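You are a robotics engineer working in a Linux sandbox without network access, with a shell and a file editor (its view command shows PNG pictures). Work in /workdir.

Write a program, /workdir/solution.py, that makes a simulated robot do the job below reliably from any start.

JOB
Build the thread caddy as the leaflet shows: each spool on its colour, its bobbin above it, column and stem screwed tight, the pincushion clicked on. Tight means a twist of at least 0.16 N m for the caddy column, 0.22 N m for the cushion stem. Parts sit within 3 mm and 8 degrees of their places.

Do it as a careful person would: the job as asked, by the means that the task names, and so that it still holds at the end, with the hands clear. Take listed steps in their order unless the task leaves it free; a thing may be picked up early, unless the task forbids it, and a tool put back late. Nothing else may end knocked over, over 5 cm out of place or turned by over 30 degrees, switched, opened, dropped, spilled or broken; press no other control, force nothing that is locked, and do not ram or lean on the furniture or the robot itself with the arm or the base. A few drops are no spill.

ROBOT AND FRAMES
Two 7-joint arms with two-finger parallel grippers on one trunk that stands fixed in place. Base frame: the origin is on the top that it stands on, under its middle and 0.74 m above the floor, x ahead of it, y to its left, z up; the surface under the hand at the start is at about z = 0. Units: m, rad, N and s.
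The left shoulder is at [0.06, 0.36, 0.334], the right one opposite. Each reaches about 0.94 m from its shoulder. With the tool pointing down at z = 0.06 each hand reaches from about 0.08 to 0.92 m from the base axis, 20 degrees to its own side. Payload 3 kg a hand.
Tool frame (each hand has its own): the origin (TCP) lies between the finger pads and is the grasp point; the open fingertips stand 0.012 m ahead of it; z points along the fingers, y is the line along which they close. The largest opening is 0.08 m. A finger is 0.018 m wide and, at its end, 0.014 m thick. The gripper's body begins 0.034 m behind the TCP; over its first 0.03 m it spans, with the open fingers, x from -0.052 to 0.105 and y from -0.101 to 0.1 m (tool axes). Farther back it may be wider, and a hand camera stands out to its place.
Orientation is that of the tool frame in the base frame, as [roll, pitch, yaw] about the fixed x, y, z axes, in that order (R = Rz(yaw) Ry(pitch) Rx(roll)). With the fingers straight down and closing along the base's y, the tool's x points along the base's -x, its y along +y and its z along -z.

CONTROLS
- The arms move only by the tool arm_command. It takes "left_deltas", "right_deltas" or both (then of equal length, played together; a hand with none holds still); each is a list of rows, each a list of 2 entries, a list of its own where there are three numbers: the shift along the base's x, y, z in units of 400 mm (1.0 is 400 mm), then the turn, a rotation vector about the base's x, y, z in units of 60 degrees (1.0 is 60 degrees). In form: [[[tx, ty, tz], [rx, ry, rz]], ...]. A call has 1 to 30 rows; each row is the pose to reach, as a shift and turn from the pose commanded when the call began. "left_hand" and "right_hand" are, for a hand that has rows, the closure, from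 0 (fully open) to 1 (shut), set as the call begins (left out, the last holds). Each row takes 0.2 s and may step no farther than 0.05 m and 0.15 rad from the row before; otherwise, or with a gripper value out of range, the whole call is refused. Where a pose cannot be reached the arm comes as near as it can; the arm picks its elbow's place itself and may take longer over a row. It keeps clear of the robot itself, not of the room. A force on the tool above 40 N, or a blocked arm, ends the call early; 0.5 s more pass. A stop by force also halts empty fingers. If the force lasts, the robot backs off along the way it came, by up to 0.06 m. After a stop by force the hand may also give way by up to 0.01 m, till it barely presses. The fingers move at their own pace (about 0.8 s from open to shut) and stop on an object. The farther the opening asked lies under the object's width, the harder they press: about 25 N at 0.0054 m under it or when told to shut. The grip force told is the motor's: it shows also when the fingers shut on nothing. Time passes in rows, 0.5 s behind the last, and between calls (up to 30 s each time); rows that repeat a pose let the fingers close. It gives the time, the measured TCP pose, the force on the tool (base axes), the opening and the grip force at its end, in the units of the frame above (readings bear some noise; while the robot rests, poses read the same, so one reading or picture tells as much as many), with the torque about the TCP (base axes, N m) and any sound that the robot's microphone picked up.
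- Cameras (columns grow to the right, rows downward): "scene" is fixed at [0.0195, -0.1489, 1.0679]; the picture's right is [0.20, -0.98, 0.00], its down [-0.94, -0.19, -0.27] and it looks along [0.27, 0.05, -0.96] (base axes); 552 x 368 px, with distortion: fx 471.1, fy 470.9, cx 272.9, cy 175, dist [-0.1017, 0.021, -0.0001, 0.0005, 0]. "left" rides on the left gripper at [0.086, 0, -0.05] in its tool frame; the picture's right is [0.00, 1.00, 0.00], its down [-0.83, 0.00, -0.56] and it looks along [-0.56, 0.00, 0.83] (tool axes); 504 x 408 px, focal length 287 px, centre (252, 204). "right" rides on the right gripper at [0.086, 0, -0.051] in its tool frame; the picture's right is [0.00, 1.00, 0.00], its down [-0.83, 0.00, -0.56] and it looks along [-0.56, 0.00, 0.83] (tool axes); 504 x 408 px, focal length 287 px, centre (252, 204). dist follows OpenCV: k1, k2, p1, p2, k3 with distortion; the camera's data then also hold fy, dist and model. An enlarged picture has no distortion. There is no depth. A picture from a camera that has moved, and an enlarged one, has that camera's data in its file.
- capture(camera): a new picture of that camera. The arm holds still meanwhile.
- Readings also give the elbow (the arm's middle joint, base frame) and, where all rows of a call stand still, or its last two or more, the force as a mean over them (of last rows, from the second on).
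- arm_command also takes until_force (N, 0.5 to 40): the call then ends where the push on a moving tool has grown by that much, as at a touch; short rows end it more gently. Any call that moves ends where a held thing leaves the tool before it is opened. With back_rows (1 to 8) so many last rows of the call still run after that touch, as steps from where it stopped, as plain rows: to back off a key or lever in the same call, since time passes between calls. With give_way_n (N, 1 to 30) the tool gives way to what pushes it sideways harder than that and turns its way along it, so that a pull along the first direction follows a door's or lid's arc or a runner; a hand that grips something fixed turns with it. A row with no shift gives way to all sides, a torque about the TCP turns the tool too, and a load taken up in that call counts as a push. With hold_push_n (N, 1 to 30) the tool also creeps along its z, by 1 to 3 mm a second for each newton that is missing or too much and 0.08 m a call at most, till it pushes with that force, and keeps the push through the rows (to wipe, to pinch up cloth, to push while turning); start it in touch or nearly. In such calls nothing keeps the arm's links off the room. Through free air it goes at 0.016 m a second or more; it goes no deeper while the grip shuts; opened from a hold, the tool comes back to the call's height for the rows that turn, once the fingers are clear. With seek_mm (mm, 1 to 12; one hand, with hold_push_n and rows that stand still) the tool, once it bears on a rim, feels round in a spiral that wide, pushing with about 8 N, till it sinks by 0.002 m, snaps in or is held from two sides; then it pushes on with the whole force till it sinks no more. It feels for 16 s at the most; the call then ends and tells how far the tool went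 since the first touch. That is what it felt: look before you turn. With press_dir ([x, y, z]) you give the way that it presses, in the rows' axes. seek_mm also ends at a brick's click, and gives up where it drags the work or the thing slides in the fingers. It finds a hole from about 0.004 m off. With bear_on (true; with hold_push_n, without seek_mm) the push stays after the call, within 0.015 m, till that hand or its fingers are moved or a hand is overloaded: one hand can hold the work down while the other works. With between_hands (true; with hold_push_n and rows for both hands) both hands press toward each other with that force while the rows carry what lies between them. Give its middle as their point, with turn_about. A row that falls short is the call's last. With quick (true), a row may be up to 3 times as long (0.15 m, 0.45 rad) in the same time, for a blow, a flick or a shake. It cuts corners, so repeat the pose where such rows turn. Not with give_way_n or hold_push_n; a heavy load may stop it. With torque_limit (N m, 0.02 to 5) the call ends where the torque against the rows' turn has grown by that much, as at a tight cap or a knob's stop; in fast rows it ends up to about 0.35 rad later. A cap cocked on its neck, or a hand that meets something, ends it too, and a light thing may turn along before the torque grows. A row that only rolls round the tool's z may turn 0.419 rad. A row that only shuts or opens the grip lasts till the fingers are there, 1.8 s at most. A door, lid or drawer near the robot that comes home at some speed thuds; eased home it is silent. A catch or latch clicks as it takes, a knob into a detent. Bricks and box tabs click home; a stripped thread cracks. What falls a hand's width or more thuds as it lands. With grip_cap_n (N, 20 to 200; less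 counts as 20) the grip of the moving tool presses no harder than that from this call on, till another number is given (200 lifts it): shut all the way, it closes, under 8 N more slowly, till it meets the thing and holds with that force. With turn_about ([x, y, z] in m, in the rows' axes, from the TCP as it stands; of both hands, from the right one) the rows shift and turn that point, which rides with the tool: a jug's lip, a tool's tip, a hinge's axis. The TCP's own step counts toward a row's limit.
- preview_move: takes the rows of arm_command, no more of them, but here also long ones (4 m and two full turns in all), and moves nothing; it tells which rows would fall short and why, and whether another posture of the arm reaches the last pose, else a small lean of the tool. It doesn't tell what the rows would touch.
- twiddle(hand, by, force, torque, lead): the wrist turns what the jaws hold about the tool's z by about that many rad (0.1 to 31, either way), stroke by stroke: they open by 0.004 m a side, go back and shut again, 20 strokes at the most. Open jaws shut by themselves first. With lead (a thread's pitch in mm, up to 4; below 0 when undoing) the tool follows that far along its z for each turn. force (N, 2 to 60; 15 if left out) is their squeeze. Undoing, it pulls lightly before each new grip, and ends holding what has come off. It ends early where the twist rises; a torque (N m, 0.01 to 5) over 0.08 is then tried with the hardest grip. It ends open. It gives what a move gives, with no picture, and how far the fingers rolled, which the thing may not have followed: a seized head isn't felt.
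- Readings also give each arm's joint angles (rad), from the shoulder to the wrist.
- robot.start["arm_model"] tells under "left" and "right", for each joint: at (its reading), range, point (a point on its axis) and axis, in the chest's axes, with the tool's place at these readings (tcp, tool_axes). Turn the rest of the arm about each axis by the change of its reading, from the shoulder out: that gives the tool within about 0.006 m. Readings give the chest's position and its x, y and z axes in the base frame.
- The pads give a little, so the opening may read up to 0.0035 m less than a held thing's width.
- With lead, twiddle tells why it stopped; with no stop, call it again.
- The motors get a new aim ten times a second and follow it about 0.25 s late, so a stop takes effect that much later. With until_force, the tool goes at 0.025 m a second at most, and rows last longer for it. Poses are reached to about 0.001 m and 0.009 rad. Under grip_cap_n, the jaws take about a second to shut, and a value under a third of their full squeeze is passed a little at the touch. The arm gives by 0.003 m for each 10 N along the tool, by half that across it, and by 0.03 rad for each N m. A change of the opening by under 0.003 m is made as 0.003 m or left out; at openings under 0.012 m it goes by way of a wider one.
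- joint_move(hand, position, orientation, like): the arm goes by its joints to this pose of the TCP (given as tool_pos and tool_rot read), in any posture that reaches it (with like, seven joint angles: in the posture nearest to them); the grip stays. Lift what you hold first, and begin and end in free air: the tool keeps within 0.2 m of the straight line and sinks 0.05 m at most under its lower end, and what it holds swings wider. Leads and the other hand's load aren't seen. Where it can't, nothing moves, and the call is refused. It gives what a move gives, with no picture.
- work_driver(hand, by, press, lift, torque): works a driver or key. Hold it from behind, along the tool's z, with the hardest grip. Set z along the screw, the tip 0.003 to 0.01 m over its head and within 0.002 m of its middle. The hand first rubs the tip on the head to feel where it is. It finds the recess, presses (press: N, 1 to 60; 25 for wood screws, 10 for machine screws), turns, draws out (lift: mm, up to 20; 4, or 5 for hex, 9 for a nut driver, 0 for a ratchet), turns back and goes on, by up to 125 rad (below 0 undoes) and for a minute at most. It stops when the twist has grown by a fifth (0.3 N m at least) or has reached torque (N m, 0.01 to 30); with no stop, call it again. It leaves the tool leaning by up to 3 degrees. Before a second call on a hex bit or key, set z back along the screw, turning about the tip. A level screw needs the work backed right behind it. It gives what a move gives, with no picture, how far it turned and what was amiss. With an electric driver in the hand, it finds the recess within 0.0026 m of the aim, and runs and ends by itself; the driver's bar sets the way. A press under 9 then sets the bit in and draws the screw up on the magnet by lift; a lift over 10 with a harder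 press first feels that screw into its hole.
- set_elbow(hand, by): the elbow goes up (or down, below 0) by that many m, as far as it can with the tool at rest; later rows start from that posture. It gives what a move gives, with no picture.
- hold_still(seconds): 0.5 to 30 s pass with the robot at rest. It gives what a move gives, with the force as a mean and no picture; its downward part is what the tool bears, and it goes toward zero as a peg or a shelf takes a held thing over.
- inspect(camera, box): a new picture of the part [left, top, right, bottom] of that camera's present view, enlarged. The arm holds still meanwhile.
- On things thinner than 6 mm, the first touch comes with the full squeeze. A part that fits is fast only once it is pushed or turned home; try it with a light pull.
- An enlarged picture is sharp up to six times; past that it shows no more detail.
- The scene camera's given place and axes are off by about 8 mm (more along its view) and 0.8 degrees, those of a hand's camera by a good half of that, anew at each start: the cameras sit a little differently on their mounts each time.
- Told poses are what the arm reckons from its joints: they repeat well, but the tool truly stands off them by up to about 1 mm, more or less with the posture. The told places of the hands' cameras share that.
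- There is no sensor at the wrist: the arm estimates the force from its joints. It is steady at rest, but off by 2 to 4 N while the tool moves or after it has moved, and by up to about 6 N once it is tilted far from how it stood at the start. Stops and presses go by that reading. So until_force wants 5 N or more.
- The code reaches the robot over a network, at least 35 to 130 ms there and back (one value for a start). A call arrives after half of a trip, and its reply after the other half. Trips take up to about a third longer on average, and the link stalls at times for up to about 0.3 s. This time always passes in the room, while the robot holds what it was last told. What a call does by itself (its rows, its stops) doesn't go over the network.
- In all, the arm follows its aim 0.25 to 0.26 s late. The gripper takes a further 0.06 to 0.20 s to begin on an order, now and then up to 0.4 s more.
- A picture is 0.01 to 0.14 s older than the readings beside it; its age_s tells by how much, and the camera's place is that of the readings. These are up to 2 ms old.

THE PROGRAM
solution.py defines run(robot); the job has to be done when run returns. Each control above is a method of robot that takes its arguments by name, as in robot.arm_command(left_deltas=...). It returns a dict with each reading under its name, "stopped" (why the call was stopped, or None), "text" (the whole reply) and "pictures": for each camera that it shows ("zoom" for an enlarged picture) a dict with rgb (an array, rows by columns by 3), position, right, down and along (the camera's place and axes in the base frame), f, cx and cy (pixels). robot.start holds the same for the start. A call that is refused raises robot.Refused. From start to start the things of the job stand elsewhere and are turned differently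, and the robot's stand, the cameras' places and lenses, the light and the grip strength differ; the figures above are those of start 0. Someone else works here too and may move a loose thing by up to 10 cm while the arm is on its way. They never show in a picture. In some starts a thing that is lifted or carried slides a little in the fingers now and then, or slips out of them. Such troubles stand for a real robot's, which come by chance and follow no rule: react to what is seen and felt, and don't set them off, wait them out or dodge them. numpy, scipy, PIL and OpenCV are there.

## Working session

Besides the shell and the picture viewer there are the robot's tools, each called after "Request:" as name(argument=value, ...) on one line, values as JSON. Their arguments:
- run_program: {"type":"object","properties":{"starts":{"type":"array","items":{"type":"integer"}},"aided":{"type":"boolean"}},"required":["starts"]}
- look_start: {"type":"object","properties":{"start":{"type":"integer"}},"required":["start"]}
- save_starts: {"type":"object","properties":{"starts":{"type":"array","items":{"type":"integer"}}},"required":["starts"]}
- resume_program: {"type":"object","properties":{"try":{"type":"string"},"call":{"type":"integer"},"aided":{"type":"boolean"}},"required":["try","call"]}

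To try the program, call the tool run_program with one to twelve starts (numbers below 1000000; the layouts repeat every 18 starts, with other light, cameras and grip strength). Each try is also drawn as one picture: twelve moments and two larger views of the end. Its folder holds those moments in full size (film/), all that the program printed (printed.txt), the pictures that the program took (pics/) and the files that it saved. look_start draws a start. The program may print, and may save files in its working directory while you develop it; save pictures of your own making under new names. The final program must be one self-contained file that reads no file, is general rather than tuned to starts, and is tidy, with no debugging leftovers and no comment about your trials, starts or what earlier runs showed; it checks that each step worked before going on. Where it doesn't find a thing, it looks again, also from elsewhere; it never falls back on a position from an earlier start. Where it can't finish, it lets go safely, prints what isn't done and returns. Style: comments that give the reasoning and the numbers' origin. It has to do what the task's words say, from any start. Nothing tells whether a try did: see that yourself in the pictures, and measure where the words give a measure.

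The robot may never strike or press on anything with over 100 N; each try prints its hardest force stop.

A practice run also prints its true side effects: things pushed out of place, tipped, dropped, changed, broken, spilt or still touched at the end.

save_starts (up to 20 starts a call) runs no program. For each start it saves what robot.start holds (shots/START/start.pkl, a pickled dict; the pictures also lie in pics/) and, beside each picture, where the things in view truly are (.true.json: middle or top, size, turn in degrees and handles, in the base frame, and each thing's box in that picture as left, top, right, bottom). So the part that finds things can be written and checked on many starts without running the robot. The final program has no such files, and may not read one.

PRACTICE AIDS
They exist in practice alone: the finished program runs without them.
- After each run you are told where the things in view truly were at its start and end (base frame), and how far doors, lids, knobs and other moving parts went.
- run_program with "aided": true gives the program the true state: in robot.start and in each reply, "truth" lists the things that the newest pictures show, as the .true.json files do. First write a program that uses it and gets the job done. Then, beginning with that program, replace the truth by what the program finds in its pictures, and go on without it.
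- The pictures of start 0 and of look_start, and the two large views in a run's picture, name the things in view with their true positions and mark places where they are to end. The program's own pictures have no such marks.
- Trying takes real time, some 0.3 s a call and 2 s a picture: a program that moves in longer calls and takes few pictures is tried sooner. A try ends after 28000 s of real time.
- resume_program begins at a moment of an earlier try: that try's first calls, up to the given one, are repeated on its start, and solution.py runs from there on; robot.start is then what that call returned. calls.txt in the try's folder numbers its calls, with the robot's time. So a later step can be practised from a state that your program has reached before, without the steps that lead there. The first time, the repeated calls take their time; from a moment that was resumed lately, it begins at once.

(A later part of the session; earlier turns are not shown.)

```bash
cd /workdir; cat src/50_scene.py src/75_look.py
```

```text
# ---------------------------------------------------------------- what stands on the table

TRAY_FLOOR = 0.004
LARGE_FIRST = ("tier", "stem", "column", "cushion", "spool", "bobbin")  # a large part's detail can pass for a small one
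FOUND = 0.5  # support; a part that is there has 0.55 to 0.9, a chance likeness seldom over 0.45
# The robot's own fixed parts: its post with foot, cross bar and head, and the arms' pedestals.
POST = np.vstack([as_balls(Solid([(60, 0), (60, 70)]).skin(0.01)),
                  as_balls(np.linspace((-0.1, 0, 0.1), (0.06, 0, 0.1), 9), 0.04),
                  as_balls(np.linspace((-0.01, 0, 0.12), (-0.14, 0, 0.65), 19), 0.045),
                  as_balls(np.linspace((-0.2, 0, 0.75), (-0.05, 0, 0.85), 3), 0.13)])
PEDESTAL = np.vstack([as_balls(Solid([(78, 0), (78, 140), (62, 165), (62, 330)], at=(0.004, 0.006, 0)).skin(0.01)),
                      as_balls(np.array(list(itertools.product(np.linspace(-0.15, 0.01, 17), (-0.087, 0.087),
                                                               (0.008, 0.02)))), 0.008),
                      as_balls(np.linspace((-0.1, 0, 0.03), (-0.03, 0, 0.05), 5), 0.07)])
# Room that the hands leave free, in a tray's axes: behind the left one for the leaflet
# (A3, leaning back at 60 degrees), beside the right one for the heap of cloth.
LEAFLET_ROOM = np.array([(0.15 + 0.5 * s + max(0, s - 0.3), y, 0.87 * min(s, 0.3))
                         for s in np.arange(0, 0.4, 0.012) for y in np.arange(-0.26, 0.35, 0.015)])
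CLOTH_ROOM = Solid([(125, 0), (115, 30), (65, 115)], at=(0.105, -0.28, 0)).skin(0.012)
# In the axes of the base as it is laid out: the table's corners, the edge of the counter beyond it (20 mm
# higher), and the room of the machines on that. They are up to 0.35 m high and at its ends reach its edge.
TABLE = np.array([(-0.45, -0.68), (0.46, 0.58)])
COUNTER_EDGE = np.array([(x, y, 0.015) for x in (0.5, 0.52, 0.54) for y in np.arange(-0.8, 0.2, 0.02)])
MACHINE_ROOM = np.array([(x, y, z) for x in (0.62, 0.7, 0.85) for y in np.arange(-1.0, 0.7, 0.08)
                         for z in (0.05, 0.135, 0.22) if x > 0.65 or not -0.56 < y < 0.16])


class Scene:
    def __init__(self, start):
        self.base = Part("base")
        self.base.fitted = True
        column = Part("column", None, self.base, BASE_TOP * Z, 0.009)
        self.tier = Part("tier", None, column, COLUMN_TOP * Z, 0.034)
        stem = Part("stem", None, self.tier, HUB_TOP * Z, 0.008)
        cushion = Part("cushion", None, stem, CUSHION_SEAT * Z, 0.0065)

        def threads(anchor, pegs):
            return [Part(kind, colour, anchor, pegs[colour] + z * Z, PEG_LENGTH - z)
                    for kind, z in (("spool", 0), ("bobbin", SPOOL_LENGTH)) for colour in reversed(pegs)]

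        self.parts = [column, *threads(self.base, LOWER), self.tier, stem, *threads(self.tier, UPPER), cushion]
        self.trays, self.fixed = [], POST
        self.pedestals = np.vstack([PEDESTAL + np.r_[Chain(start, hand).shoulder[:2], 0, 0] for hand in HANDS])
        self.whites = dict.fromkeys(HANDS, np.ones(3))  # how each camera sees the trays; its colour cast stays the same
        self.table = None  # the base's pose in the first survey, from which the table is reckoned

    def things(self, but=None):
        return [p for p in (self.base, *self.parts) if p.pose is not None and p is not but]

    def near(self, point, but=None):
        """The things that could cover this point from a camera."""
        return [p for p in self.things(but) if norm((p.pose.p - point)[:2]) < 0.15 + p.radius]

    def balls(self, but=None):
        return np.vstack([self.fixed, *(as_balls(p.pose(p.skin)) for p in self.things(but) + self.trays)])

    def floor(self, point):
        inside = any(np.all(np.abs(t.pose.local(point)[:2]) < Rim.half) for t in self.trays)
        return TRAY_FLOOR if inside else 0.0

    def in_the_open(self, point):
        """Whether the point is on the table, with nothing fixed around or above it."""
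        at, fixed = self.table.local(point)[:2], np.vstack([self.fixed, self.pedestals])
        covered = norm((fixed[:, :3] - point)[:, :2]) < fixed[:, 3] + 8 * MM
        return np.all(at > TABLE[0]) and np.all(at < TABLE[1]) and not covered.any()

    @property
    def top_disc(self):
        return self.tier if self.tier.fitted else self.base

    @property
    def safe_level(self):
        """Hands travel above every loose part, since someone may have moved one."""
        if not self.table:
            return 0.29  # the leaflet is the tallest thing
        return max((p.skin[:, 2].max() for p in self.parts if not p.fitted), default=0.05)

    def assembly(self, piece):
        """A piece of the caddy with all that is fitted on it, as one part."""
        whole = piece.at(piece.pose)
        whole.solids = [solid.moved(piece.pose.local(p.pose(solid.at)))
                        for p in self.things() if p.fitted and p.rests_on(piece) for solid in p.solids]
        return whole

    def move_caddy(self, piece, pose):
        """Takes a new measure of one piece of the caddy. All of it shifts along; what rests on the piece turns too."""
        old = piece.pose
        turned = spin(Z, bearing(pose.R[:, 0]) - bearing(old.R[:, 0]))
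        for part in self.things():
            if part.fitted:
                R = turned if part.rests_on(piece) else np.eye(3)
                part.pose = Pose(pose.p + R @ (part.pose.p - old.p), R @ part.pose.R)

    def find_caddy(self, views):
        """Finds the caddy by its top disc, in the one view that shows it best: until the cameras are
        calibrated, views don't agree. If spools hide the dots, it is taken to have turned the least."""
        disc = self.top_disc
        disc.pose = disc.pose or Pose(0 * Z)
        pegs, whole = UPPER if disc is self.tier else LOWER, self.assembly(disc)
        turns = np.arange(-1, 1, 0.08) * np.pi / len(pegs)
        rests = upright(bearing(disc.pose.R[:, 0]) + turns, disc.pose.p[2])
        found = [(score * view.shows(pose(disc.skin)).mean(), pose, view)
                 for view in views for score, pose in find([view], whole, rests[::2], [])]
        _, pose, view = max(found, key=lambda f: f[0], default=(0, disc.pose, views[0]))
        pose = max((Pose(pose.p, rest.R) for rest in rests), key=lambda p: agreement(view, whole, p))
        score, pose = confirm([view], whole, pose, [])
        if score < FOUND:
            raise Setback(f"the {disc.name} is not to be seen")
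        if not any(p.fitted and p.colour and p.anchor is disc for p in self.parts):
            pose = by_dots(views, self.whites, pose, pegs)
        self.move_caddy(disc, Pose(at_height(pose.p, disc.pose.p[2]), pose.R))

    def check(self, views):
        """Measures the caddy and the loose parts again, and forgets the places of those that are gone."""
        disc = self.top_disc
        score, pose = confirm(views, self.assembly(disc), disc.pose, [p for p in self.things() if not p.fitted])
        if score > FOUND:
            self.move_caddy(disc, Pose(at_height(pose.p, disc.pose.p[2]), pose.R))
        else:
            self.find_caddy(views)
        for part in self.things():
            if not (part.fitted or part.on_pin):
                score, pose = confirm(views, part, part.pose, self.things(part))
                part.pose = Pose(at_height(pose.p, part.pose.p[2]), pose.R) if score > FOUND else None

    def find_parts(self, views):
        """Finds the parts as they are laid out, standing clear of each other. Doubtful ones get a close look later."""
        for kind in LARGE_FIRST:
            wanted, others = [p for p in self.parts if p.kind == kind], self.things()
            found = find(views, wanted[0], standing(wanted[0]), others, len(wanted) + 1, self.in_the_open)
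            # Plain round outlines need more support: a few other things have one like them.
            least = {"cushion": 0.75, "bobbin": 0.58}.get(kind, FOUND)
            self.assign(views, wanted, [pose for score, pose in found
                                        if score > least and not any(o.covers(pose.p, 6 * MM) for o in others)])

    def hunches(self, views, wanted):
        """Poses, standing or fallen, in which these parts of one kind may be; the likeliest first."""
        part = wanted[0]
        found = [f for rests in (standing(part), fallen(part)) if rests
                 for f in find(views, part, rests, self.things(), len(wanted) + 3, self.in_the_open)]
        return [resting(part, pose, self.floor(pose(part.middle)))
                for score, pose in sorted(found, key=lambda f: -f[0]) if score > 0.2]

    def assign(self, views, wanted, poses):
        """Gives newly found poses to these missing parts of one kind."""
        for pose, part in zip(poses, wanted):
            pose = resting(part, pose, self.floor(min(pose(part.skin), key=lambda point: point[2])))
            part.pose = by_dots(views, self.whites, pose, UPPER) if part.keyed else pose
        if poses and wanted[0].colour:
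            self.match_colours(views, wanted)

    def match_colours(self, views, wanted):
        """Takes the tints of the wanted parts that were found. Colours are told best side by side,
        so all loose ones of that kind then trade their records until the names fit the tints."""
        found = [p for p in wanted if p.pose]
        for part in found:
            part.tint = thread_tint(views, self.whites, part, self.near(part.pose.p, part))
        earlier = [p for p in self.things() if p.kind == found[0].kind and not (p.fitted or p.on_pin or p in found)]
        records, parts = [(p.pose, p.tint) for p in found + earlier], wanted + earlier
        for part in parts:
            part.pose = None
        for i, j in zip(*linear_sum_assignment([[unlike(seen, p.colour) for p in parts] for _, seen in records])):
            parts[j].pose, parts[j].tint = records[i]

    def find_surroundings(self, views):
        """Finds the trays, fences off what stands around them, and takes their floors for white.
        The leaflet's print can pass for a tray, but only the trays flank the base."""
        self.table = self.base.pose
        self.fixed = np.vstack([POST, as_balls(self.table(COUNTER_EDGE), 0.015),
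                                as_balls(self.table(MACHINE_ROOM), 0.15)])
        tray, yaw = Part("tray"), bearing(self.base.pose.R[:, 0])
        found = find(views, tray, upright(yaw + np.radians(np.arange(-25, 26, 2.5)), 0), [self.base], 4)
        for side, room in ((1, LEAFLET_ROOM), (-1, CLOTH_ROOM)):
            for score, pose in found:
                ahead, beside, _ = self.base.pose.local(pose.p)
                if score > 0.6 and abs(ahead) < 0.2 and 0.15 < side * beside < 0.45:
                    self.trays.append(tray.at(Pose(at_height(pose.p, 0), pose.R)))
                    self.fixed = np.vstack([self.fixed, as_balls(pose(room), 3 * MM)])
                    break
        floors = np.reshape([t.pose(lattice(0.11, 0.02 * X, 0.02 * Y) + TRAY_FLOOR * Z) for t in self.trays], (-1, 3))
        for hand in HANDS:
            if (white := tint([v for v in views if v.hand == hand], {hand: 1}, floors, Z)) is not None:
                self.whites[hand] = white


# ---------------------------------------------------------------- close looks

FINE = 0.4 * MM  # half the width of an edge in an enlarged picture
# Agreement from close by: a part that is there has 0.6 to 0.95, a chance likeness
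# up to 0.3, and a fit that has locked on some of the wrong edges up to 0.67.
CHANCE, SEEN, SURE = 0.3, 0.45, 0.69


def measure_level(view, part, expected, reach, spread, others):
    """Where a part is that can only have slid and turned on its support."""
    turning = part.keyed or expected.lies
    angles = np.arange(-0.26, 0.27, 0.02) if turning else [0]
    guesses = [expected.nudged(np.r_[0, 0, 0, 0, 0, angle]) for angle in angles]
    return measure(view, part, expected, guesses, lattice(reach, FINE * X, FINE * Y),
                   [reach, reach, spread, 0, 0, 0.2 * turning], others)


def recognise(view, part, hunch, others):
    """The pose of a lost part near the hunch, or None. It may be propped on a tray's rim or a neighbour."""
    level = measure_level(view, part, hunch, 8 * MM, 2 * MM, others)
    middle, floor = level(part.middle), hunch(part.skin)[:, 2].min()
    tilted = [Pose(middle, spin(toward(a), tilt) @ level.R) * Pose(-part.middle)
              for a in HEADINGS[::3] for tilt in (0.07, 0.14, 0.21, 0.3, 0.4)]
    propped = measure(view, part, level, [resting(part, pose, floor) for pose in tilted],
                      lattice(5 * MM, FINE * X, FINE * Y), [5 * MM] * 3 + [0.2] * 3, others)
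    score, pose = max((agreement(view, part, level, others), level),
                      (agreement(view, part, propped, others) - 0.08, propped), key=lambda option: option[0])
    return pose if score > FOUND else None


def surroundings(part, pose):
    """Points that frame the part with 12 mm to spare."""
    return pose(part.skin + 0.012 * unit(part.skin - part.middle))


def locate(arm, part, reach):
    """Measures a loose part from where the hand stands. Unless its shape and colour are seen, it counts as lost."""
    view, expected = arm.look(surroundings(part, part.pose)), part.pose
    others = arm.scene.near(expected.p, part)
    part.pose = measure_level(view, part, expected, reach, 0.5 * MM, others)
    foreign = part.colour and unlike(thread_tint([view], arm.scene.whites, part, others), part.colour) > 5 ** 2
    if foreign or agreement(view, part, part.pose, others) < SEEN:
        part.pose = None
        raise Setback(f"the {part.name} is not where it was")


def measure_hold(arm):
    """How the load sits in the fingers. It can only have slid or swung in the pads' plane;
    a wide search follows if a narrow one leaves doubt."""
    arm.check_grip()
    part, tool, expected = arm.load, arm.tool, arm.tool * arm.hold
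    view = arm.look(np.vstack([expected(part.skin), tool(circle(0.02, 0.01))]))
    spread = [3 * MM, 3 * MM if part.keyed else MM, 3 * MM, 0.005, 0.1, 0.1 if part.keyed else 0.005]
    closing, sight = tool.R[:, 1], unit(expected(part.middle) - view.eye)
    sideways = (fit([view], part, expected, spread, axes=tool.R).p - expected.p) @ closing * closing
    for reach, swing in ((0.005, 0.2), (min(0.014, part.length / 2), 0.8)):
        guesses = [tool * Pose(0 * Z, spin(Y, angle)) * arm.hold for angle in np.arange(-swing, swing, 0.02)]
        shifts = sideways + lattice(reach, FINE * np.cross(sight, closing), 1.5 * MM * sight)
        pose = measure(view, part, expected, guesses, shifts, spread, axes=tool.R)
        if (score := agreement(view, part, pose)) > SURE:
            break
    # Dark wood over dark wood shows few edges, but those are enough to tell that it sits as before.
    if score < (CHANCE if part.apart(pose, expected) < 2.5 * MM else SEEN):
        raise Setback(f"the {part.name} is not seen in the fingers")
    arm.hold = tool.inverse() * pose


def tool_for(arm, place):
    """The tool pose that brings the load to the place; only a keyed part takes its turn about its own axis too."""
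    now = arm.tool * arm.hold
    axes = place.R if arm.load.keyed else shortest_turn(now.axis, place.axis) @ now.R
    return Pose(place.p, axes) * arm.hold.inverse()


def lookout(arm, start, points, others):
    """The free tool pose nearest to start from which neither the others nor the load hide the points."""
    space = Space(arm)
    shifts = [r * toward(a) + h * Z for r in np.arange(0, 0.11, 0.02) for a in HEADINGS[::3] for h in (0, 0.025, 0.05)]
    for pose in (start.shifted(shift) for shift in sorted(shifts, key=norm)):
        load = [arm.load.at(pose * arm.hold)] if arm.load else []
        if arm.view_from(pose).shows(points, others + load).all():
            q = arm.chain.follow(arm.q, pose)
            if q is not None and np.all(space.room(q, arm.boxes()) > (6 * MM, 0)):
                return pose
    return start


def measure_anchor(arm, part):
    """Measures the piece of the caddy that the part goes on, round the part's pin. The
    whole assembly can't be mistaken, but its parts have play; so the piece alone has the last word."""
    scene, anchor = arm.scene, part.anchor
    width = 0.035 + part.radius * part.on_pin  # wide enough to see past the part
    view = arm.look(part.home(np.vstack([circle(width, h) for h in (part.pin - 0.04, part.pin + 0.005)])))
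    disc = scene.top_disc
    whole = scene.assembly(disc)
    others = [p for p in scene.near(anchor.pose.p) if not (p.fitted and p.rests_on(disc))] + arm.carried
    for reach in (0.004, 0.012):
        # Its true height is known, but the arm's reckoning of it may be off by some 0.7 mm.
        pose = measure_level(view, whole, disc.pose.shifted(-scene.base.pose.p[2] * Z), reach, 0.7 * MM, others)
        if (score := agreement(view, whole, pose, others)) > SURE:
            break
    if score < SEEN:
        raise Setback(f"the {disc.name} is not where it was")
    scene.move_caddy(disc, pose)
    others = scene.near(anchor.pose.p, anchor) + arm.carried
    spread = [0.5 * MM, 0.5 * MM, 0.3 * MM, 0, 0, 0.01 * anchor.keyed]
    scene.move_caddy(anchor, fit([view], anchor, anchor.pose, spread, others, window=0.6 * MM))


def top_of(part):
    return part.home(circle(min(part.radius, 0.01), part.length, 8))


def look_at_pin(arm, part):
    """How the part sits on its pin, or None if it isn't there."""
    home, others = part.home, arm.scene.near(part.home.p, part)
    view = arm.look(surroundings(part, home))
    shifts = lattice(1.3 * MM, FINE * X, FINE * Y)[:, None] + lattice(6 * MM, FINE * Z)
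    pose = measure(view, part, home, [home], shifts.reshape(-1, 3),
                   [0.6 * MM, 0.6 * MM, 5 * MM, 0, 0, 0.1 * part.keyed], others)
    return pose if agreement(view, part, pose, others) > SEEN else None


def check_seat(arm, part):
    """Looks whether the part has come to sit on its place; if so, it counts as fitted."""
    arm.move(lookout(arm, arm.aim, top_of(part), arm.scene.near(part.home.p, part)))
    if part.kind in FASTENED:  # the work on it may have pushed the caddy along
        measure_anchor(arm, part)
    part.pose = look_at_pin(arm, part)
    if part.pose is None or norm(part.pose.p - part.home.p) > 2.5 * MM:
        raise Setback(f"the {part.name} does not sit on its place")
    part.pose, part.fitted = Pose(part.home.p, part.pose.R), True
```

```bash
cd /workdir; cat src/80_job.py
```

```text
# ---------------------------------------------------------------- handling

# Where a part misses its pin, it is tried this far to each side: bore and chamfer forgive 1.7 mm.
PECKS = [0 * Z, 0 * Z, *(1.5 * MM * toward(a) for a in np.radians([0, 180, 90, 270]))]


def withdraw(way):
    arm = way.arm
    arm.move(Pose(at_height(arm.aim.p, max(arm.aim.p[2], arm.chain.pose(way.above).p[2])), arm.aim.R))


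def grip(part, way):
    arm = way.arm
    arm.other.park()
    part.pose = planned = way.tool * way.hold
    arm.set_gap(opening(part, way.hold))
    with arm.attempt(way.tool):
        arm.travel(way.above)
        locate(arm, part, 0.010)
        if part.apart(part.pose, planned) > 6 * MM:
            raise Setback(f"the {part.name} has been moved")
        tool = part.pose * way.hold.inverse()
        arm.check_way(arm.line(tool))
        # A second look from just above it is sharper, and shows whether it is still there.
        near = (part.pose(part.skin)[:, 2].max() + 0.025 - tool.p[2]) * Z
        arm.descend(tool.shifted(near))
        locate(arm, part, 0.003)
        tool = part.pose * way.hold.inverse()
        arm.settle(tool.shifted(near - 0.008 * Z))
        arm.descend(tool)
        arm.set_gap(0)
        arm.load, arm.hold, arm.heard, part.pose = part, arm.tool.inverse() * part.pose, "", None
        arm.check_grip()


def let_go(arm, part, place):
    arm.set_gap(opening(part, arm.hold))
    arm.load, part.pose = None, place


def destination(arm, spot, wanted):
    """Where the load goes (None for its place) and by which approach. If it can't
    get where it was meant to go as it is held now, it is set down for a new grip."""
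    first, arms = [spot] if spot or arm.load is wanted else [], [arm, arm.other]
    for spot in first + free_spots(arms, arm.load)[:25] + beds(arms, arm.load):
        if way := way_to_put(arm, arm.load, arm.hold, spot, 2 * WORST):
            return spot, way
    raise Setback(f"there is no way to put the {arm.load.name} anywhere")


def deliver(arm, spot, wanted):
    """Carries the load over its destination and puts it there, planning anew whenever it has slid."""
    part = arm.load
    arm.other.park()
    measure_hold(arm)
    for _ in range(6):
        spot, way = destination(arm, spot, wanted)
        with arm.attempt(way.tool):
            arm.travel(way.above)
        measure_hold(arm)
        if as_planned(way) and (set_down(way, spot) if spot else put_on(way)):
            return withdraw(way)
    raise Setback(f"the {part.name} keeps sliding in the fingers")


def as_planned(way):
    return way.arm.load.apart(way.arm.hold, way.hold) < 3 * MM


def set_down(way, spot):
    arm = way.arm
    spot = Pose(spot.p, (way.tool * way.hold).R)
    tool = tool_for(arm, spot).shifted(way.drop * Z)
    with arm.attempt(way.tool):
        arm.check_way(arm.line(tool))
    arm.descend(tool.shifted(0.012 * Z))
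    if arm.feel(tool.shifted(-0.5 * MM * Z), 3 * MM) > 4 * MM:
        raise Setback(f"the spot for the {arm.load.name} is not free")
    let_go(arm, arm.load, spot)
    return True


def put_on(way):
    """Brings the load onto the tip of its pin and then home. Tells False if it slid before that."""
    arm, part = way.arm, way.arm.load
    # It is tried this far past the tip, and has missed if it doesn't get half of its free way. That way
    # is only 3 mm for the stem and 4 to 5 mm for column and cushion: then a thread or the catch stops them.
    depth = 6 * MM if part.kind in FASTENED else 8 * MM
    missed = 4.5 * MM if part.kind == "stem" else 3.9 * MM
    for peck in PECKS:
        over = tool_for(arm, part.home).shifted((part.pin + LOOK_RISE) * Z)
        pose = lookout(arm, over, part.home(circle(5 * MM, part.pin, 8)), arm.scene.near(part.home.p, part.anchor))
        with arm.attempt(way.tool):
            arm.check_way(arm.line(pose))
        arm.move(pose)
        measure_hold(arm)
        if not as_planned(way):
            return False
        measure_anchor(arm, part)
        tool = tool_for(arm, part.home).shifted(peck)
        if norm((tool.p - arm.aim.p)[:2]) > 5 * MM:
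            arm.move(Pose(at_height(tool.p, arm.aim.p[2]), tool.R))
        with arm.attempt(way.tool):
            arm.check_way(arm.line(tool.shifted(way.drop * Z)))
        arm.settle(tool.shifted((part.pin + 3 * MM) * Z))
        if arm.feel(tool.shifted((part.pin - depth) * Z), 1.5 * MM) < missed:
            if part.kind in SCREWS and not in_line(arm.hold):
                let_go(arm, part, Pose((arm.tool * arm.hold).p))  # it stands on its stud, to be gripped anew
            else:
                seat(arm, tool.shifted(way.drop * Z))
            return True
        arm.move(tool.shifted((part.pin + LOOK_RISE) * Z))
    arm.shunned.append(way.tool)
    deliver(arm, None, None)  # it may not sit in the fingers as it seems to, so it is set down for a new grip
    raise Setback(f"the {part.name} does not find its pin")


def seat(arm, tool):
    """Takes a load that is on its pin the rest of the way, toward this tool pose, and lets it go.
    Unless it was felt or heard to go all the way home, a look has to show that."""
    part = arm.load
    try:
        if part.kind in FASTENED:
            part.fitted = screw(arm) if part.kind in SCREWS else click(arm)
        else:
            # Slowly, and not quite onto its seat, so that it doesn't knock. It slides the rest once it is let go.
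            arm.feel(tool.shifted(MM * Z), 3 * MM)
    finally:
        let_go(arm, part, part.home)  # in any case, or the hand might lift the whole caddy by it
    arm.move(arm.aim.shifted(max(0.04, part.pin) * Z))
    if not part.fitted:
        check_seat(arm, part)


def screw(arm):
    """Screws the load tight, and tells whether that took all the turns of its thread.
    Both threads are M8, with a pitch of 1.25 mm, and are tight after 25 rad."""
    def twiddle(by, torque, force):
        reply = arm.call("twiddle", hand=arm.hand, by=by, force=force, torque=torque, lead=1.25)
        arm.aim = arm.tool
        rolled.append(reply.get("fingers rolled", 0))
        return "rose to the torque" in (reply["stopped"] or "")

    part, rolled = arm.load, []
    arm.press(6)
    # The twist builds up over the last 50 degrees. One more stroke takes up the rest of them; else
    # the stem would later turn the column on, and the tier with it. The slim column needs the
    # hardest grip for that, and may slip even so. On the stem that grip would turn the whole caddy.
    tight, firm = SCREWS[part.kind], 60 if part.kind == "column" else 20
    if not any(twiddle(30, tight, 20) and (twiddle(1, 0.32, firm) or twiddle(6, tight, firm)) for _ in range(4)):
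        raise Setback(f"the {part.name} does not get tight")
    return 24 < sum(rolled) < 28


def click(arm):
    """Presses ever harder until the catch is heard, then eases off so that the arm won't spring down."""
    def clicked(force):
        arm.press(force)
        return "snap" in arm.heard or "click" in arm.heard

    done = any(clicked(force) for force in (12, 18, 24, 30, 30))
    arm.press(4)
    if not done:
        raise Setback("the cushion does not click on")
    return True


# ---------------------------------------------------------------- the job

# Places of the TCP, heading and pitch from which the cameras see the whole table
# from two sides, well above the leaflet.
STATIONS = {"left": (((0.40, 0.45, 0.36), 0, -0.45), ((0.40, 0.12, 0.36), 0, -0.45),
                     ((0.42, 0.00, 0.37), np.pi, -0.15), ((0.42, 0.40, 0.37), np.pi, -0.15)),
            "right": (((0.40, -0.30, 0.36), 0, -0.45), ((0.40, 0.00, 0.36), 0, -0.45),
                      ((0.42, 0.20, 0.37), np.pi, -0.15), ((0.42, -0.25, 0.37), np.pi, -0.15))}


class Job:
    def __init__(self, robot):
        readings = dict(robot.start)
        self.scene = Scene(robot.start)
        self.arms = left, right = [Arm(robot, hand, readings, self.scene) for hand in HANDS]
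        left.other, right.other = right, left
        self.troubled = False  # whether things may no longer be as they were last seen

    @property
    def holder(self):
        return next((arm for arm in self.arms if arm.load), None)

    @property
    def missing(self):
        return [p for p in self.scene.parts if p.pose is None and all(arm.load is not p for arm in self.arms)]

    def visit(self, arm, posture):
        """Takes the arm to the posture, if there is one, and tells whether it got there. The other arm makes way."""
        if posture is None:
            return False
        arm.other.park()
        try:
            with arm.attempt(arm.chain.pose(posture)):
                arm.travel(posture)
        except Detour:
            return False
        return True

    def overview(self, arm):
        views = []
        for place, heading, pitch in STATIONS[arm.hand]:
            postures = arm.chain.postures(Pose(place, hand_axes(heading, pitch)))
            if self.visit(arm, postures[arm.chain.strain(postures).argmin()]):
                views.append(arm.look())
        return views or [arm.look()]

    def survey(self):
        """The first look at the table, which also calibrates the hands' cameras on the base."""
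        scene, base = self.scene, self.scene.base
        for arm in self.arms:
            arm.rise()
        views = {arm: self.overview(arm) for arm in self.arms}
        everything = sum(views.values(), [])
        scene.find_caddy(everything)
        for arm in self.arms:
            arm.mount, base.pose = calibrate(views[arm], base)
        scene.find_surroundings(everything)
        # Near views from four sides tell a shift of the camera from a turn of it.
        for arm in reversed(self.arms):
            for heading in np.radians([180, 90, 0, -90]):
                if self.visit(arm, viewpoint(arm, base.pose([0.04 * Z]), 0.24, heading + np.radians([0, -30, 30]))):
                    views[arm].append(arm.look(base.pose(base.skin)))
            arm.mount, base.pose = calibrate(views[arm], base)
        scene.find_parts(everything)
        self.search(everything)

    def close_up(self, points, others):
        """Brings a camera close to the points, in clear view of them, and gives its arm; or None."""
        arms = sorted(self.arms, key=lambda arm: (arm.load is not None, norm(arm.tool.p - points[0])))
        for distance, arm in itertools.product((0.2, 0.24, 0.3, 0.38), arms):
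            if self.visit(arm, viewpoint(arm, points, distance, HEADINGS[::3], others)):
                return arm
        return None

    def follow_hunches(self, views, kind, tried):
        """From afar a fallen part shows too few edges to be sure of, so each likely place is looked at closely."""
        scene, wanted = self.scene, [p for p in self.missing if p.kind == kind]
        for hunch in scene.hunches(views, wanted) if wanted else ():
            part, middle, others = wanted[0], hunch(wanted[0].middle), scene.near(hunch.p)
            if any(part.apart(hunch, pose) < 6 * MM for pose in tried) or any(o.covers(middle) for o in others):
                continue
            tried.append(hunch)
            if arm := self.close_up(middle + circle(0.008, 0, 4), others):
                view = arm.look(surroundings(part, hunch))
                if pose := recognise(view, part, hunch, others + arm.carried):
                    scene.assign([view, *views], wanted, [pose])
            if not (wanted := [p for p in self.missing if p.kind == kind]):
                break

    def search(self, views):
        """Finds the missing parts by these views, or else from more places, near the base first."""
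        targets = [np.array([[x, y, 0]]) for x in (0.1, 0.3, 0.5) for y in np.arange(-0.6, 0.61, 0.2)]
        targets.sort(key=lambda target: norm(target[0] - self.scene.base.pose.p))
        tried = {kind: [] for kind in LARGE_FIRST}
        for batch in (targets[:7], targets[7:14], targets[14:], []):
            for kind in LARGE_FIRST:
                self.follow_hunches(views, kind, tried[kind])
            if not self.missing:
                return
            views = []
            for target in sorted(batch, key=lambda target: -target[0, 1]):
                arm = self.arms[0 if target[0, 1] > 0.1 else 1]
                if self.visit(arm, viewpoint(arm, target, 0.3, HEADINGS[::4])):
                    views.append(arm.look())

    def recover(self, wanted):
        """After a setback nothing is taken for granted: not the grip, nor any loose thing's place."""
        self.arms[0].call("hold_still", seconds=1.0)
        for arm in self.arms:
            with suppress(Setback):
                arm.check_grip()
        if wanted in self.missing:
            wanted.pose = wanted.home  # it may have slid down its pin, so the hands keep clear until that is known
        for arm in self.arms:
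            arm.rise()
        views = sum((self.overview(arm) for arm in self.arms), [])
        self.scene.check(views)
        # From afar, a bare dot can pass for a part on its pin.
        if wanted.on_pin and (arm := self.close_up(top_of(wanted), self.scene.near(wanted.home.p, wanted))):
            measure_anchor(arm, wanted)
            wanted.pose = look_at_pin(arm, wanted)
        self.search(views)

    def advance(self, part):
        """One transfer toward fitting the part."""
        if self.holder:
            return deliver(self.holder, None, part)
        if part.pose is None:
            raise Setback(f"the {part.name} is not to be found")
        if part.on_pin:
            return self.complete(part)
        transfer = plan(self.arms, part)
        if transfer is None:
            raise Setback(f"no grip reaches the {part.name}")
        grip(transfer.part, transfer.take)
        withdraw(transfer.take)
        deliver(transfer.take.arm, transfer.spot, part)

    def complete(self, part):
        """Finishes a part that was left on its pin. It isn't lifted, for it may have taken hold."""
        if part.kind not in FASTENED and part.apart(part.pose, part.home) < 2.5 * MM:
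            part.pose, part.fitted = Pose(part.home.p, part.pose.R), True
            return
        ways = ways_to_take(self.arms, part, TILTS[:1] if part.kind in SCREWS else TILTS)
        if not ways:
            raise Setback(f"no grip reaches the {part.name}")
        arm = ways[0].arm
        grip(part, ways[0])
        seat(arm, arm.aim.shifted((part.home.p - (arm.tool * arm.hold).p)[2] * Z))
        withdraw(ways[0])

    def fit(self, part):
        """Tells whether the part got to its place. A hard one takes up to five transfers and
        as many detours; the other rounds are spare, unless they keep ending in the same way."""
        reasons = []
        for _ in range(20):
            try:
                if not self.scene.table:
                    self.survey()
                elif self.troubled:
                    self.recover(part)
                self.troubled = False
                self.advance(part)
            except Detour as detour:
                print(f"{part.name}: {detour}")
            except (Setback, ValueError) as setback:  # the latter if a picture leaves a fit without a solution
                print(f"{part.name}: {setback}")
                self.troubled = True
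                reasons.append(str(setback))
            if part.fitted or (len(reasons) >= 5 and len(set(reasons[-5:])) == 1):
                break
        return part.fitted

    def finish(self):
        """Sets down whatever is still held and takes the hands out of the way, in up to three tries each."""
        for arm in self.arms * 3:
            try:
                if arm.load:
                    deliver(arm, None, None)
                arm.park()
            except Setback as setback:
                print(f"{arm.hand} arm: {setback}")


def run(robot):
    job = Job(robot)
    for part in job.scene.parts:
        if not job.fit(part):
            break
    job.finish()
    undone = [part.name for part in job.scene.parts if not part.fitted]
    print("Not done: " + ", ".join(undone) if undone else "The caddy is built.")
```

```bash
cd /workdir; cat src/70_plan.py; cd dev; cat u.py u1.py u4.py ed.py mk.sh
```

```text
# ---------------------------------------------------------------- choosing grips

HEADINGS = np.radians(np.arange(0, 360, 10))
# Tilts of the fingers against the vertical. At the last ones the camera or the hand's back just clears the table.
TILTS = (0, -0.25, 0.25, -0.5, 0.5, -0.7, 0.7, -0.92, 0.92, -1.06, 1.06, 0.56, 0.6, -0.86, -0.96)
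STEEPEST = 1.15  # tilted any farther, the hand's body would lie on the table
# Costs: 1 stands for 8 mm of room beside the hand. A transfer under EASY is taken
# as it is, or under RIGHTING if the hand has to tilt by a right angle to stand the part up.
# An approach over WORST is worth its risk only if there is no other, and then up to LAST_RESORT.
EASY, RIGHTING, WORST, LAST_RESORT = 4.0, 5.5, 6.0, 10.0
ROOMY = 0.07  # free space round a spot in which a leaning hand can work
LOOK_RISE = 0.025  # from this far over its pin a held spool no longer hides the pin's tip
# N m that the wrist has to feel: a quarter more than the task asks, for its estimate is rough.
SCREWS = {"column": 0.20, "stem": 0.28}
FASTENED = (*SCREWS, "cushion")
# The TCP's height on a part, and its width there. The pads reach from 12 mm ahead of
# the TCP to 7 mm behind it. The tier is taken by a peg: the palm does not fit between them.
GRIPS = {"spool": (0.045, 0.029), "bobbin": (0.015, 0.0205), "column": (0.091, 0.031),
         "stem": (0.078, 0.048), "cushion": (0.017, 0.049), "tier": (0.071, 0.005)}


def thickness(part, hold):
    """How far it keeps the pads apart, held by its two ends or else by its sides."""
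    return part.length if abs(hold.axis[1]) > 0.7 else GRIPS[part.kind][1]


def opening(part, hold):
    """Open jaws stand this far apart for it: 5 mm of play a side."""
    return thickness(part, hold) + 0.010


@dataclass
class Approach:
    """A way straight down to a tool pose, from a posture above it."""
    arm: Arm
    tool: Pose
    hold: Pose  # the part in tool axes
    above: np.ndarray
    cost: float
    drop: float = 0.0  # how far over its seat the part is let go


@dataclass
class Transfer:
    """One arm takes a part and puts it on a spot of the table, or else where it belongs."""
    part: Part
    take: Approach
    put: Approach
    spot: Pose = None

    @property
    def cost(self):
        return self.take.cost + self.put.cost


@contextmanager
def supposing(poses):
    """For planning: as if these parts stood at these poses, or (None) were gone."""
    real = {part: part.pose for part in poses}
    for part, pose in poses.items():
        part.pose = pose
    try:
        yield
    finally:
        for part, pose in real.items():
            part.pose = pose


def tops(balls):
    """Only the highest of the balls that stand over each square millimetre."""
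    balls = balls[np.argsort(-balls[:, 2])]
    return balls[np.unique(np.round(balls[:, :2] / MM) @ [1, 1e4], return_index=True)[1]]


def room_above(tool, boxes, balls):
    """The least clearance on the way straight down to a tool pose whose y is level. A ball
    that lies beyond a box in a level or downward direction does so all the way up."""
    down = np.arctan2(-tool.R[2, 0], -tool.R[2, 2])
    angles = np.clip(np.pi / 4 * (np.round(down / (np.pi / 4)) + np.arange(-3, 4)), down - np.pi / 2, down + np.pi / 2)
    directions = np.c_[np.sin(angles), np.cos(angles)]
    ends = dot(np.where(directions > 0, boxes[:, 1:, ::2], boxes[:, :1, ::2]), directions)
    centres = tool.local(balls[:, :3]).T
    beyond = ((directions @ centres[::2])[None] - ends[..., None]).max(1)
    beside = np.maximum(boxes[:, 0, 1:2] - centres[1], centres[1] - boxes[:, 1, 1:2])
    distance = np.sqrt((np.maximum(beyond, 0) ** 2 + np.maximum(beside, 0) ** 2).min(0)) - balls[:, 3]
    return distance.min(initial=AMPLE)


def best_approach(arm, part, options, watched, watch_from, limit):
    """The cheapest of the options (tool pose, hold) to come down to with open jaws, or
    None. Costs are for little room, a tilted hand, a strained arm, likeness to a try that
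    failed, and watched points that the camera can't see when it is watch_from higher."""
    scene, chain, boxes = arm.scene, arm.chain, hand_boxes(opening(part, options[0][1]))
    if lowest(options[0][0], HAND_BOXES) < scene.floor(watched.mean(0)) + 3 * MM:
        return None
    space, others = Space(arm, but=part), scene.near(watched[0], part)
    near = space.things[norm((space.things[:, :3] - watched[0])[:, :2]) < 0.25]
    near = tops(near[near[:, 2] + near[:, 3] > lowest(options[0][0], boxes) - 2 * MM])
    rated = []
    for tool, hold in options:
        pitch = np.pi - tool.lean
        cost = 1.25 * pitch ** 2 + 0.25 * (pitch > 0.1) + arm.misgiving(tool)
        if cost < limit and (room := room_above(tool, boxes, near)) > 2 * MM:
            rated.append((cost + 0.008 / room, tool, hold))
    best = None
    for cost, tool, hold in sorted(rated, key=lambda r: r[0]):
        postures = chain.postures(tool) if cost < limit else np.zeros((0, 7))
        postures = postures[np.argsort(chain.strain(postures))[:32:8]]
        postures = postures[cost + chain.strain(postures) < limit]
        if not len(postures) or clearance(tool, HAND_BOXES, space.robot) < HAND_KEEPS:
            continue
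        eye = tool(CAMERA) + watch_from * Z
        cost += 2 * np.any([o.hides(watched, eye, o.pose, MM) for o in others] or [False], 0).mean()
        loaded = np.vstack([boxes, load_box(part, hold)])
        starts = (tool.shifted(rise * Z) for rise in np.arange(watch_from, 0.3, 0.01) if cost < limit)
        start = next((s for s in starts if clearance(s, loaded, near, scene.safe_level) > 0.018), None)
        for q in postures if start else ():
            room = space.room(q, HAND_BOXES)
            if np.all(room > (2 * MM, 0)) and (above := chain.follow(q, start)) is not None:
                robot = min(room[1], space.room(above, HAND_BOXES)[1])
                total = cost + max(chain.strain(q), chain.strain(above)) + 40 * (AMPLE - HAND_KEEPS - robot)
                if robot > 0 and total < limit and space.room(above, loaded)[0] > 2 * MM:
                    best, limit = Approach(arm, tool, hold, above, total), total
                    break
    return best


def grips(part, tilt):
    """Sets of options (tool pose, hold) that close square to the part's axis, each with
    a cost. Within a set the part sits alike in the fingers."""
    def options(pose, attitudes, height, tips, back=0.0):
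        """The TCP is at this height on the part, short of its axis by `back`; the fingertips keep off the floor."""
        tools = [Pose(pose(height * Z) - back * np.sign(pitch) * toward(heading), hand_axes(heading, pitch))
                 for heading, pitch in attitudes if abs(pitch) < STEEPEST]
        tools = [t.shifted(max(0, floor + tips - lowest(t, finger_boxes(0))) * Z) for t in tools]
        return [(tool, tool.inverse() * pose) for tool in tools]

    def sets(pose):
        headings, height = (bearing(pose.axis), bearing(-pose.axis)), GRIPS[part.kind][0]
        attitudes = [(heading, tilt) for heading in HEADINGS] if pose.lean < 0.1 else list(
            zip(headings, (tilt - pose.lean, tilt + pose.lean)))
        if pose.lies:
            # By its head it can be stood up; by its middle or foot it can at least be laid elsewhere.
            places = [min(height, part.length), part.length / 2] + [4 * MM] * (part.kind in SCREWS)
            for heading, place, (cost, tips) in itertools.product(headings, places, ((0, 3), (0.8, 7.5), (2, 11.5))):
                if tips * MM < part.radius:
                    yield cost, options(pose, [(heading, tilt)], place, tips * MM)
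                    # A spool or bobbin that has rolled up against something still has its ends free.
                    if part.colour and place == part.length / 2 and abs(pose.axis[2]) < 0.1:
                        yield cost + 2, options(pose, [(heading + np.pi / 2, tilt)], place, tips * MM)
        elif part.kind == "tier":
            for at, attitude in itertools.product(UPPER.values(), attitudes[::3]):
                on_peg = options(pose * Pose(at_height(at, 0)), [attitude], height, 0)
                yield 0, [(tool, tool.inverse() * pose) for tool, _ in on_peg]
        elif part.kind == "bobbin":
            # The pads' edge crosses its axis 3 mm over its underside, or at most 8 mm: the hand stays
            # higher to clear a rim or spools, or a tilted one stops short to keep off a pedestal.
            corner = 0.012 * abs(np.sin(tilt)) - 0.009 * np.cos(tilt)
            for cost, tips, short in ((0, 3, 0), (0.5, 3, 3), (0.8, 5.5, 0), (1.5, 3, 5), (1.8, 5.5, 2.5), (2, 7.5, 0)):
                if abs(tilt) > 0.4 or not short:
                    back = corner + short * MM / np.tan(max(abs(tilt), 0.4))
                    yield cost, options(pose, attitudes, 0, tips * MM, max(back, 0))
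        else:
            yield 0, options(pose, attitudes, height, 3 * MM)

    skin, poses = part.pose(part.skin), [part.pose]
    floor = skin[:, 2].min()
    if part.colour:  # spools and bobbins are alike at both ends
        poses.append(part.pose * Pose(part.length * Z, spin(X, np.pi)))
    return [(cost, found) for pose in poses for cost, found in sets(pose)
            if found and clearance(found[0][0], HAND_BOXES, as_balls(skin)) > MM]


def ways_to_take(arms, part, tilts=TILTS, limit=WORST):
    """The best approach of each arm for each way of holding the part, the cheapest first."""
    ways, watched = [], part.pose(circle(part.radius, part.face, 8))
    for arm, tilt in itertools.product(arms, tilts):
        for cost, options in grips(part, tilt):
            if way := best_approach(arm, part, options, watched, 0.05, limit - cost):
                ways.append(replace(way, cost=way.cost + cost))
    return sorted(ways, key=lambda way: way.cost)


def way_to_put(arm, part, hold, spot=None, limit=WORST):
    """The best approach that brings the part, held like this, home or else to a spot."""
    home, pin = (part.home, part.pin) if spot is None else (spot, 0.02)
    turns = [0] if part.keyed and spot is None else HEADINGS
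    if home.lies:  # the turn about the part's axis that brings the hand on top
        turns = [bearing(-home.R[2]) - bearing(hold.R[2])]
    # Where the palm would meet the stem's cap, a spool is let go short of its seat and slides
    # the rest. So is a bobbin, if the fingertips reach past it or the hand would meet the table.
    best, drops = None, (0, 0.009, 0.018) if part.kind == "spool" and spot is None else (0,)
    if part.kind == "bobbin" and not home.lies:
        least = np.clip(2 * MM - lowest(hold.inverse(), finger_boxes(0)), 0, 0.011)
        drops = (least, 0.02) if spot else (least,)
    for drop in drops:
        options = [(home * Pose(drop * Z, spin(Z, a)) * hold.inverse(), hold) for a in turns]
        tool, bottom = options[0][0], home(part.skin)[:, 2].min()
        if np.pi - tool.lean < STEEPEST and lowest(tool, finger_boxes(0)) > bottom + MM:
            watched = home(circle(4 * MM, pin, 6))
            if way := best_approach(arm, part, options, watched, pin + LOOK_RISE - drop, limit - 100 * drop):
                best = replace(way, cost=way.cost + 100 * drop, drop=drop)
                limit = best.cost
    return best


def in_line(hold):
    """Whether the wrist's roll would turn the held part about its own axis."""
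    return hold.axis[2] < -np.cos(0.03) and norm(hold.p[:2]) < 1.8 * MM


def best_transfer(part, takes, spot=None, limit=2 * WORST):
    best = None
    for take in takes:
        if put := take.cost < limit and way_to_put(take.arm, part, take.hold, spot, min(WORST, limit - take.cost)):
            best = Transfer(part, take, put, spot)
            limit = best.cost
    return best


def free_spots(arms, part, spare=0.025):
    """Places to set a part down, in a tray or on the open table ahead of the base
    and to its right, with this much room all round; those that both arms reach well first."""
    scene = arms[0].scene
    grid = np.array([(x, y, 0) for x in np.arange(-2, 3) * 0.045 for y in np.arange(-2, 3) * 0.045])
    areas = [tray.pose for tray in scene.trays] + [scene.base.pose * Pose((0.2, y, 0)) for y in (0, -0.225)]
    points = np.vstack([area(grid) for area in areas])
    balls = np.vstack([scene.balls(part), Space(arms[0]).robot])
    balls = balls[balls[:, 2] - balls[:, 3] < 0.25]

    def awkward(point):
        room = (norm((balls[:, :3] - point)[:, :2]) - balls[:, 3]).min() - part.radius
        reach = max(abs(norm((point - arm.chain.shoulder)[:2]) - 0.52) for arm in arms)
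        return reach + 0.003 / room if room > spare else np.inf

    return [Pose(at_height(p, scene.floor(p))) for p in sorted(points, key=awkward) if awkward(p) < np.inf]


def beds(arms, part):
    """Poses in which a part can be laid down in the open, with room for a leaning hand to stand it up."""
    rests = fallen(part)
    rests += [rest * Pose(part.length * Z, spin(X, np.pi)) for rest in rests if part.colour]
    return [resting(part, rest.shifted(spot.p), spot.p[2])
            for spot in free_spots(arms, part, ROOMY)[:3] for rest in rests[::4]]


def plan(arms, part):
    """The next transfer toward fitting the part. Mostly a nearly upright hand can take it straight to its place."""
    return (best_transfer(part, ways_to_take(arms, part, TILTS[:3]), limit=2.0)
            or hard_transfer(arms, part, WORST) or hard_transfer(arms, part, LAST_RESORT))


def hard_transfer(arms, part, limit):
    """To its place if any grip makes that easy, else by way of a better spot,
    else a neighbour that is in the way goes aside first."""
    takes = ways_to_take(arms, part, TILTS, limit)
    best = best_transfer(part, takes)
    cost = best.cost if best else np.inf
    if cost < (RIGHTING if part.pose.lies else EASY):
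        return best
    first = righting(arms, part, takes) if part.pose.lies else relay(arms, part, takes, cost - 1)
    return first or clearing(arms, part, takes[0].cost - 1.5 if takes else limit) or best


def relay(arms, part, takes, limit):
    """A transfer to a spot from which the part gets home, if both together cost less than the limit."""
    for spot in free_spots(arms, part)[:6]:
        if first := best_transfer(part, takes, spot, limit - 1):
            with supposing({part: spot}):
                if best_transfer(part, ways_to_take(arms, part, TILTS[:5]), limit=min(WORST, limit - first.cost)):
                    return first
    return None


def righting(arms, part, takes):
    """A transfer that stands a fallen part up, or else lays it where that can be done."""
    def stand_up(ways, limit):
        return next(filter(None, (best_transfer(part, ways, spot, limit) for spot in spots)), None)

    spots = (free_spots(arms, part, ROOMY) or free_spots(arms, part))[:3]
    if transfer := stand_up(takes, RIGHTING):
        return transfer
    for bed in beds(arms, part):
        if transfer := best_transfer(part, takes, bed):
            with supposing({part: bed}):
                if stand_up(ways_to_take(arms, part, TILTS[4:8]), RIGHTING - 0.5):
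                    return transfer
    return stand_up(takes, 2 * WORST)


def clearing(arms, part, limit):
    """A transfer that takes a loose neighbour out of the way of an approach cheaper than the limit."""
    loose = [p for p in arms[0].scene.near(part.pose.p, part) if not p.fitted]
    with supposing(dict.fromkeys(loose)):
        takes = ways_to_take(arms, part)
    if not takes or takes[0].cost >= limit:
        return None
    boxes = hand_boxes(opening(part, takes[0].hold))
    room = {p: room_above(takes[0].tool, boxes, as_balls(p.pose(p.skin))) for p in loose}
    for neighbour in sorted((p for p in loose if room[p] < 0.008), key=room.get):
        ways = ways_to_take(arms, neighbour)
        for spot in [s for s in free_spots(arms, neighbour) if norm(s.p - part.pose.p) > 0.16][:4]:
            if transfer := best_transfer(neighbour, ways, spot):
                return transfer
    return None


def viewpoint(arm, points, distance, headings, others=()):
    """An easy posture in which the camera is aimed at the points from this far, past the others; or None."""
    space, options = Space(arm), []
    for heading, pitch in itertools.product(headings, (0, -0.25, 0.25, -0.5)):
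        axes = hand_axes(heading, pitch)
        tool = Pose(points.mean(0) - axes @ (CAMERA + distance * CAMERA_AXIS), axes)
        postures = arm.chain.postures(tool)
        if len(postures) and not any(o.hides(points, tool(CAMERA), o.pose, MM).any() for o in others):
            q = postures[arm.chain.strain(postures).argmin()]
            if tool.p[0] > arm.chain.shoulder[0] and space.room(q, arm.boxes(), arm.scene.safe_level).min() > 0.02:
                options.append((arm.chain.strain(q) + abs(pitch) + arm.misgiving(tool), q))
    cost, q = min(options, key=lambda o: o[0], default=(np.inf, None))
    return q if cost < 2 else None


# pictures of untraced runs
from t import *
import json
def names(run,st): return sorted((f.split('/')[-1][:-4] for f in glob.glob(f'/workdir/runs/{run:03d}_start{st}/pics/*.png')),key=lambda n:int(n.split('_')[0]))
def pic(run,st,n):
    f=f'/workdir/runs/{run:03d}_start{st}/pics/{n}'
    return dict(json.load(open(f+'.json')),rgb=np.ascontiguousarray(cv2.imread(f+'.png')[...,::-1]))
if __name__=='__main__':
    L=eval(sys.argv[1]); ims=[];lab=[]
    for run,st,ns in L:
        for n in names(run,st):
            if int(n.split('_')[0]) in ns: ims.append(pic(run,st,n)['rgb']); lab.append(f'{st} {n}')
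    grid(ims,int(sys.argv[2]),scale=float(sys.argv[3]),labels=lab)
from u import *
from s12 import FakeRobot
import os
CAM=Pose(CAMERA,Rotation.from_matrix(np.c_[[0,1,0],[-.83,0,-.56],[-.56,0,.83]]).as_matrix())
def uview(run,st,n,hand,mount=np.zeros(6),gap=.08):
    p=pic(run,st,n); cam=Pose(p['position'],Rotation.from_matrix(np.c_[p['right'],p['down'],p['along']]).as_matrix())
    return View(p,hand,cam*CAM.inverse(),gap,mount)
def usurvey(run,st):
    N=[n for n in names(run,st) if not n.startswith('000')]
    sc=Scene(FakeRobot(st%18).start); V=[uview(run,st,n,n.split('_')[1]) for n in N[:8]]
    sc.find_caddy(V); W={h:[v for v in V if v.hand==h] for h in HANDS}; M={}
    for h in HANDS: M[h],sc.base.pose=calibrate(W[h],sc.base)
    sc.find_surroundings(V)
    for h,ns in (('right',N[8:12]),('left',N[12:16])):
        W[h]+=[uview(run,st,n,h,M[h]) for n in ns]; M[h],sc.base.pose=calibrate(W[h],sc.base)
    sc.find_parts(V); return sc,V,M
if __name__=='__main__':
  for st,name,hand,ns in ((119,'orange bobbin','right',(643,685,718,725)),(123,'pink bobbin','left',(726,767,798,807))):
    sc,V,M=usurvey(41,st); part=next(p for p in sc.parts if p.name==name); print(st,sc.whites,'survey tint',part.tint,unlike(part.tint,part.colour)**.5)
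    for n in ns:
      for hand in HANDS:
        v=uview(41,st,f'{n}_zoom',hand,M[hand],.03); p=part.at(measure_level(v,part,part.pose,.01,.5*MM,[])); t=thread_tint([v],sc.whites,p,[])
        print('  ',n,hand,'off %.1f agree %.2f'%(norm(p.pose.p-part.pose.p)*1000,agreement(v,part,p.pose)),t,{c:round(unlike(t,c)**.5,1) for c in COLOURS if unlike(t,c)<49},v.colours(p.pose(circle(.0067,.0117,1))))
# caches the surveys of untraced runs as state.pkl
from u1 import *
K=[(int(r),int(d.split('start')[1])) for r in sys.argv[2:] for d in sorted(glob.glob(f'../runs/{r}_start*'))]
for run,st in K[int(sys.argv[1])::2]:
    sc,V,M=usurvey(run,st)
    pickle.dump(dict(mounts=[M[h] for h in HANDS],parts={p.name:(p.pose.p,p.pose.R,p.fitted) for p in sc.things()},trays=[(t.pose.p,t.pose.R) for t in sc.trays],fixed=sc.fixed),open(f'../tmp/state{st}.pkl','wb'))
    print(st,[p.name for p in sc.parts if p.pose is None],sc.whites,flush=True)
def edit(p,pairs):
    p='/workdir/src/'+p; s=open(p).read()
    for a,b in pairs:
        if isinstance(a,tuple):
            i=s.index(a[0]); j=s.index(a[1],i) if a[1] else len(s); s=s[:i]+b+s[j:]
        else:
            assert s.count(a)==1,(p,a,s.count(a)); s=s.replace(a,b)
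    open(p,'w').write(s)
#!/bin/bash
cat /workdir/src/[0-8]*.py "$@" > /workdir/solution.py
```

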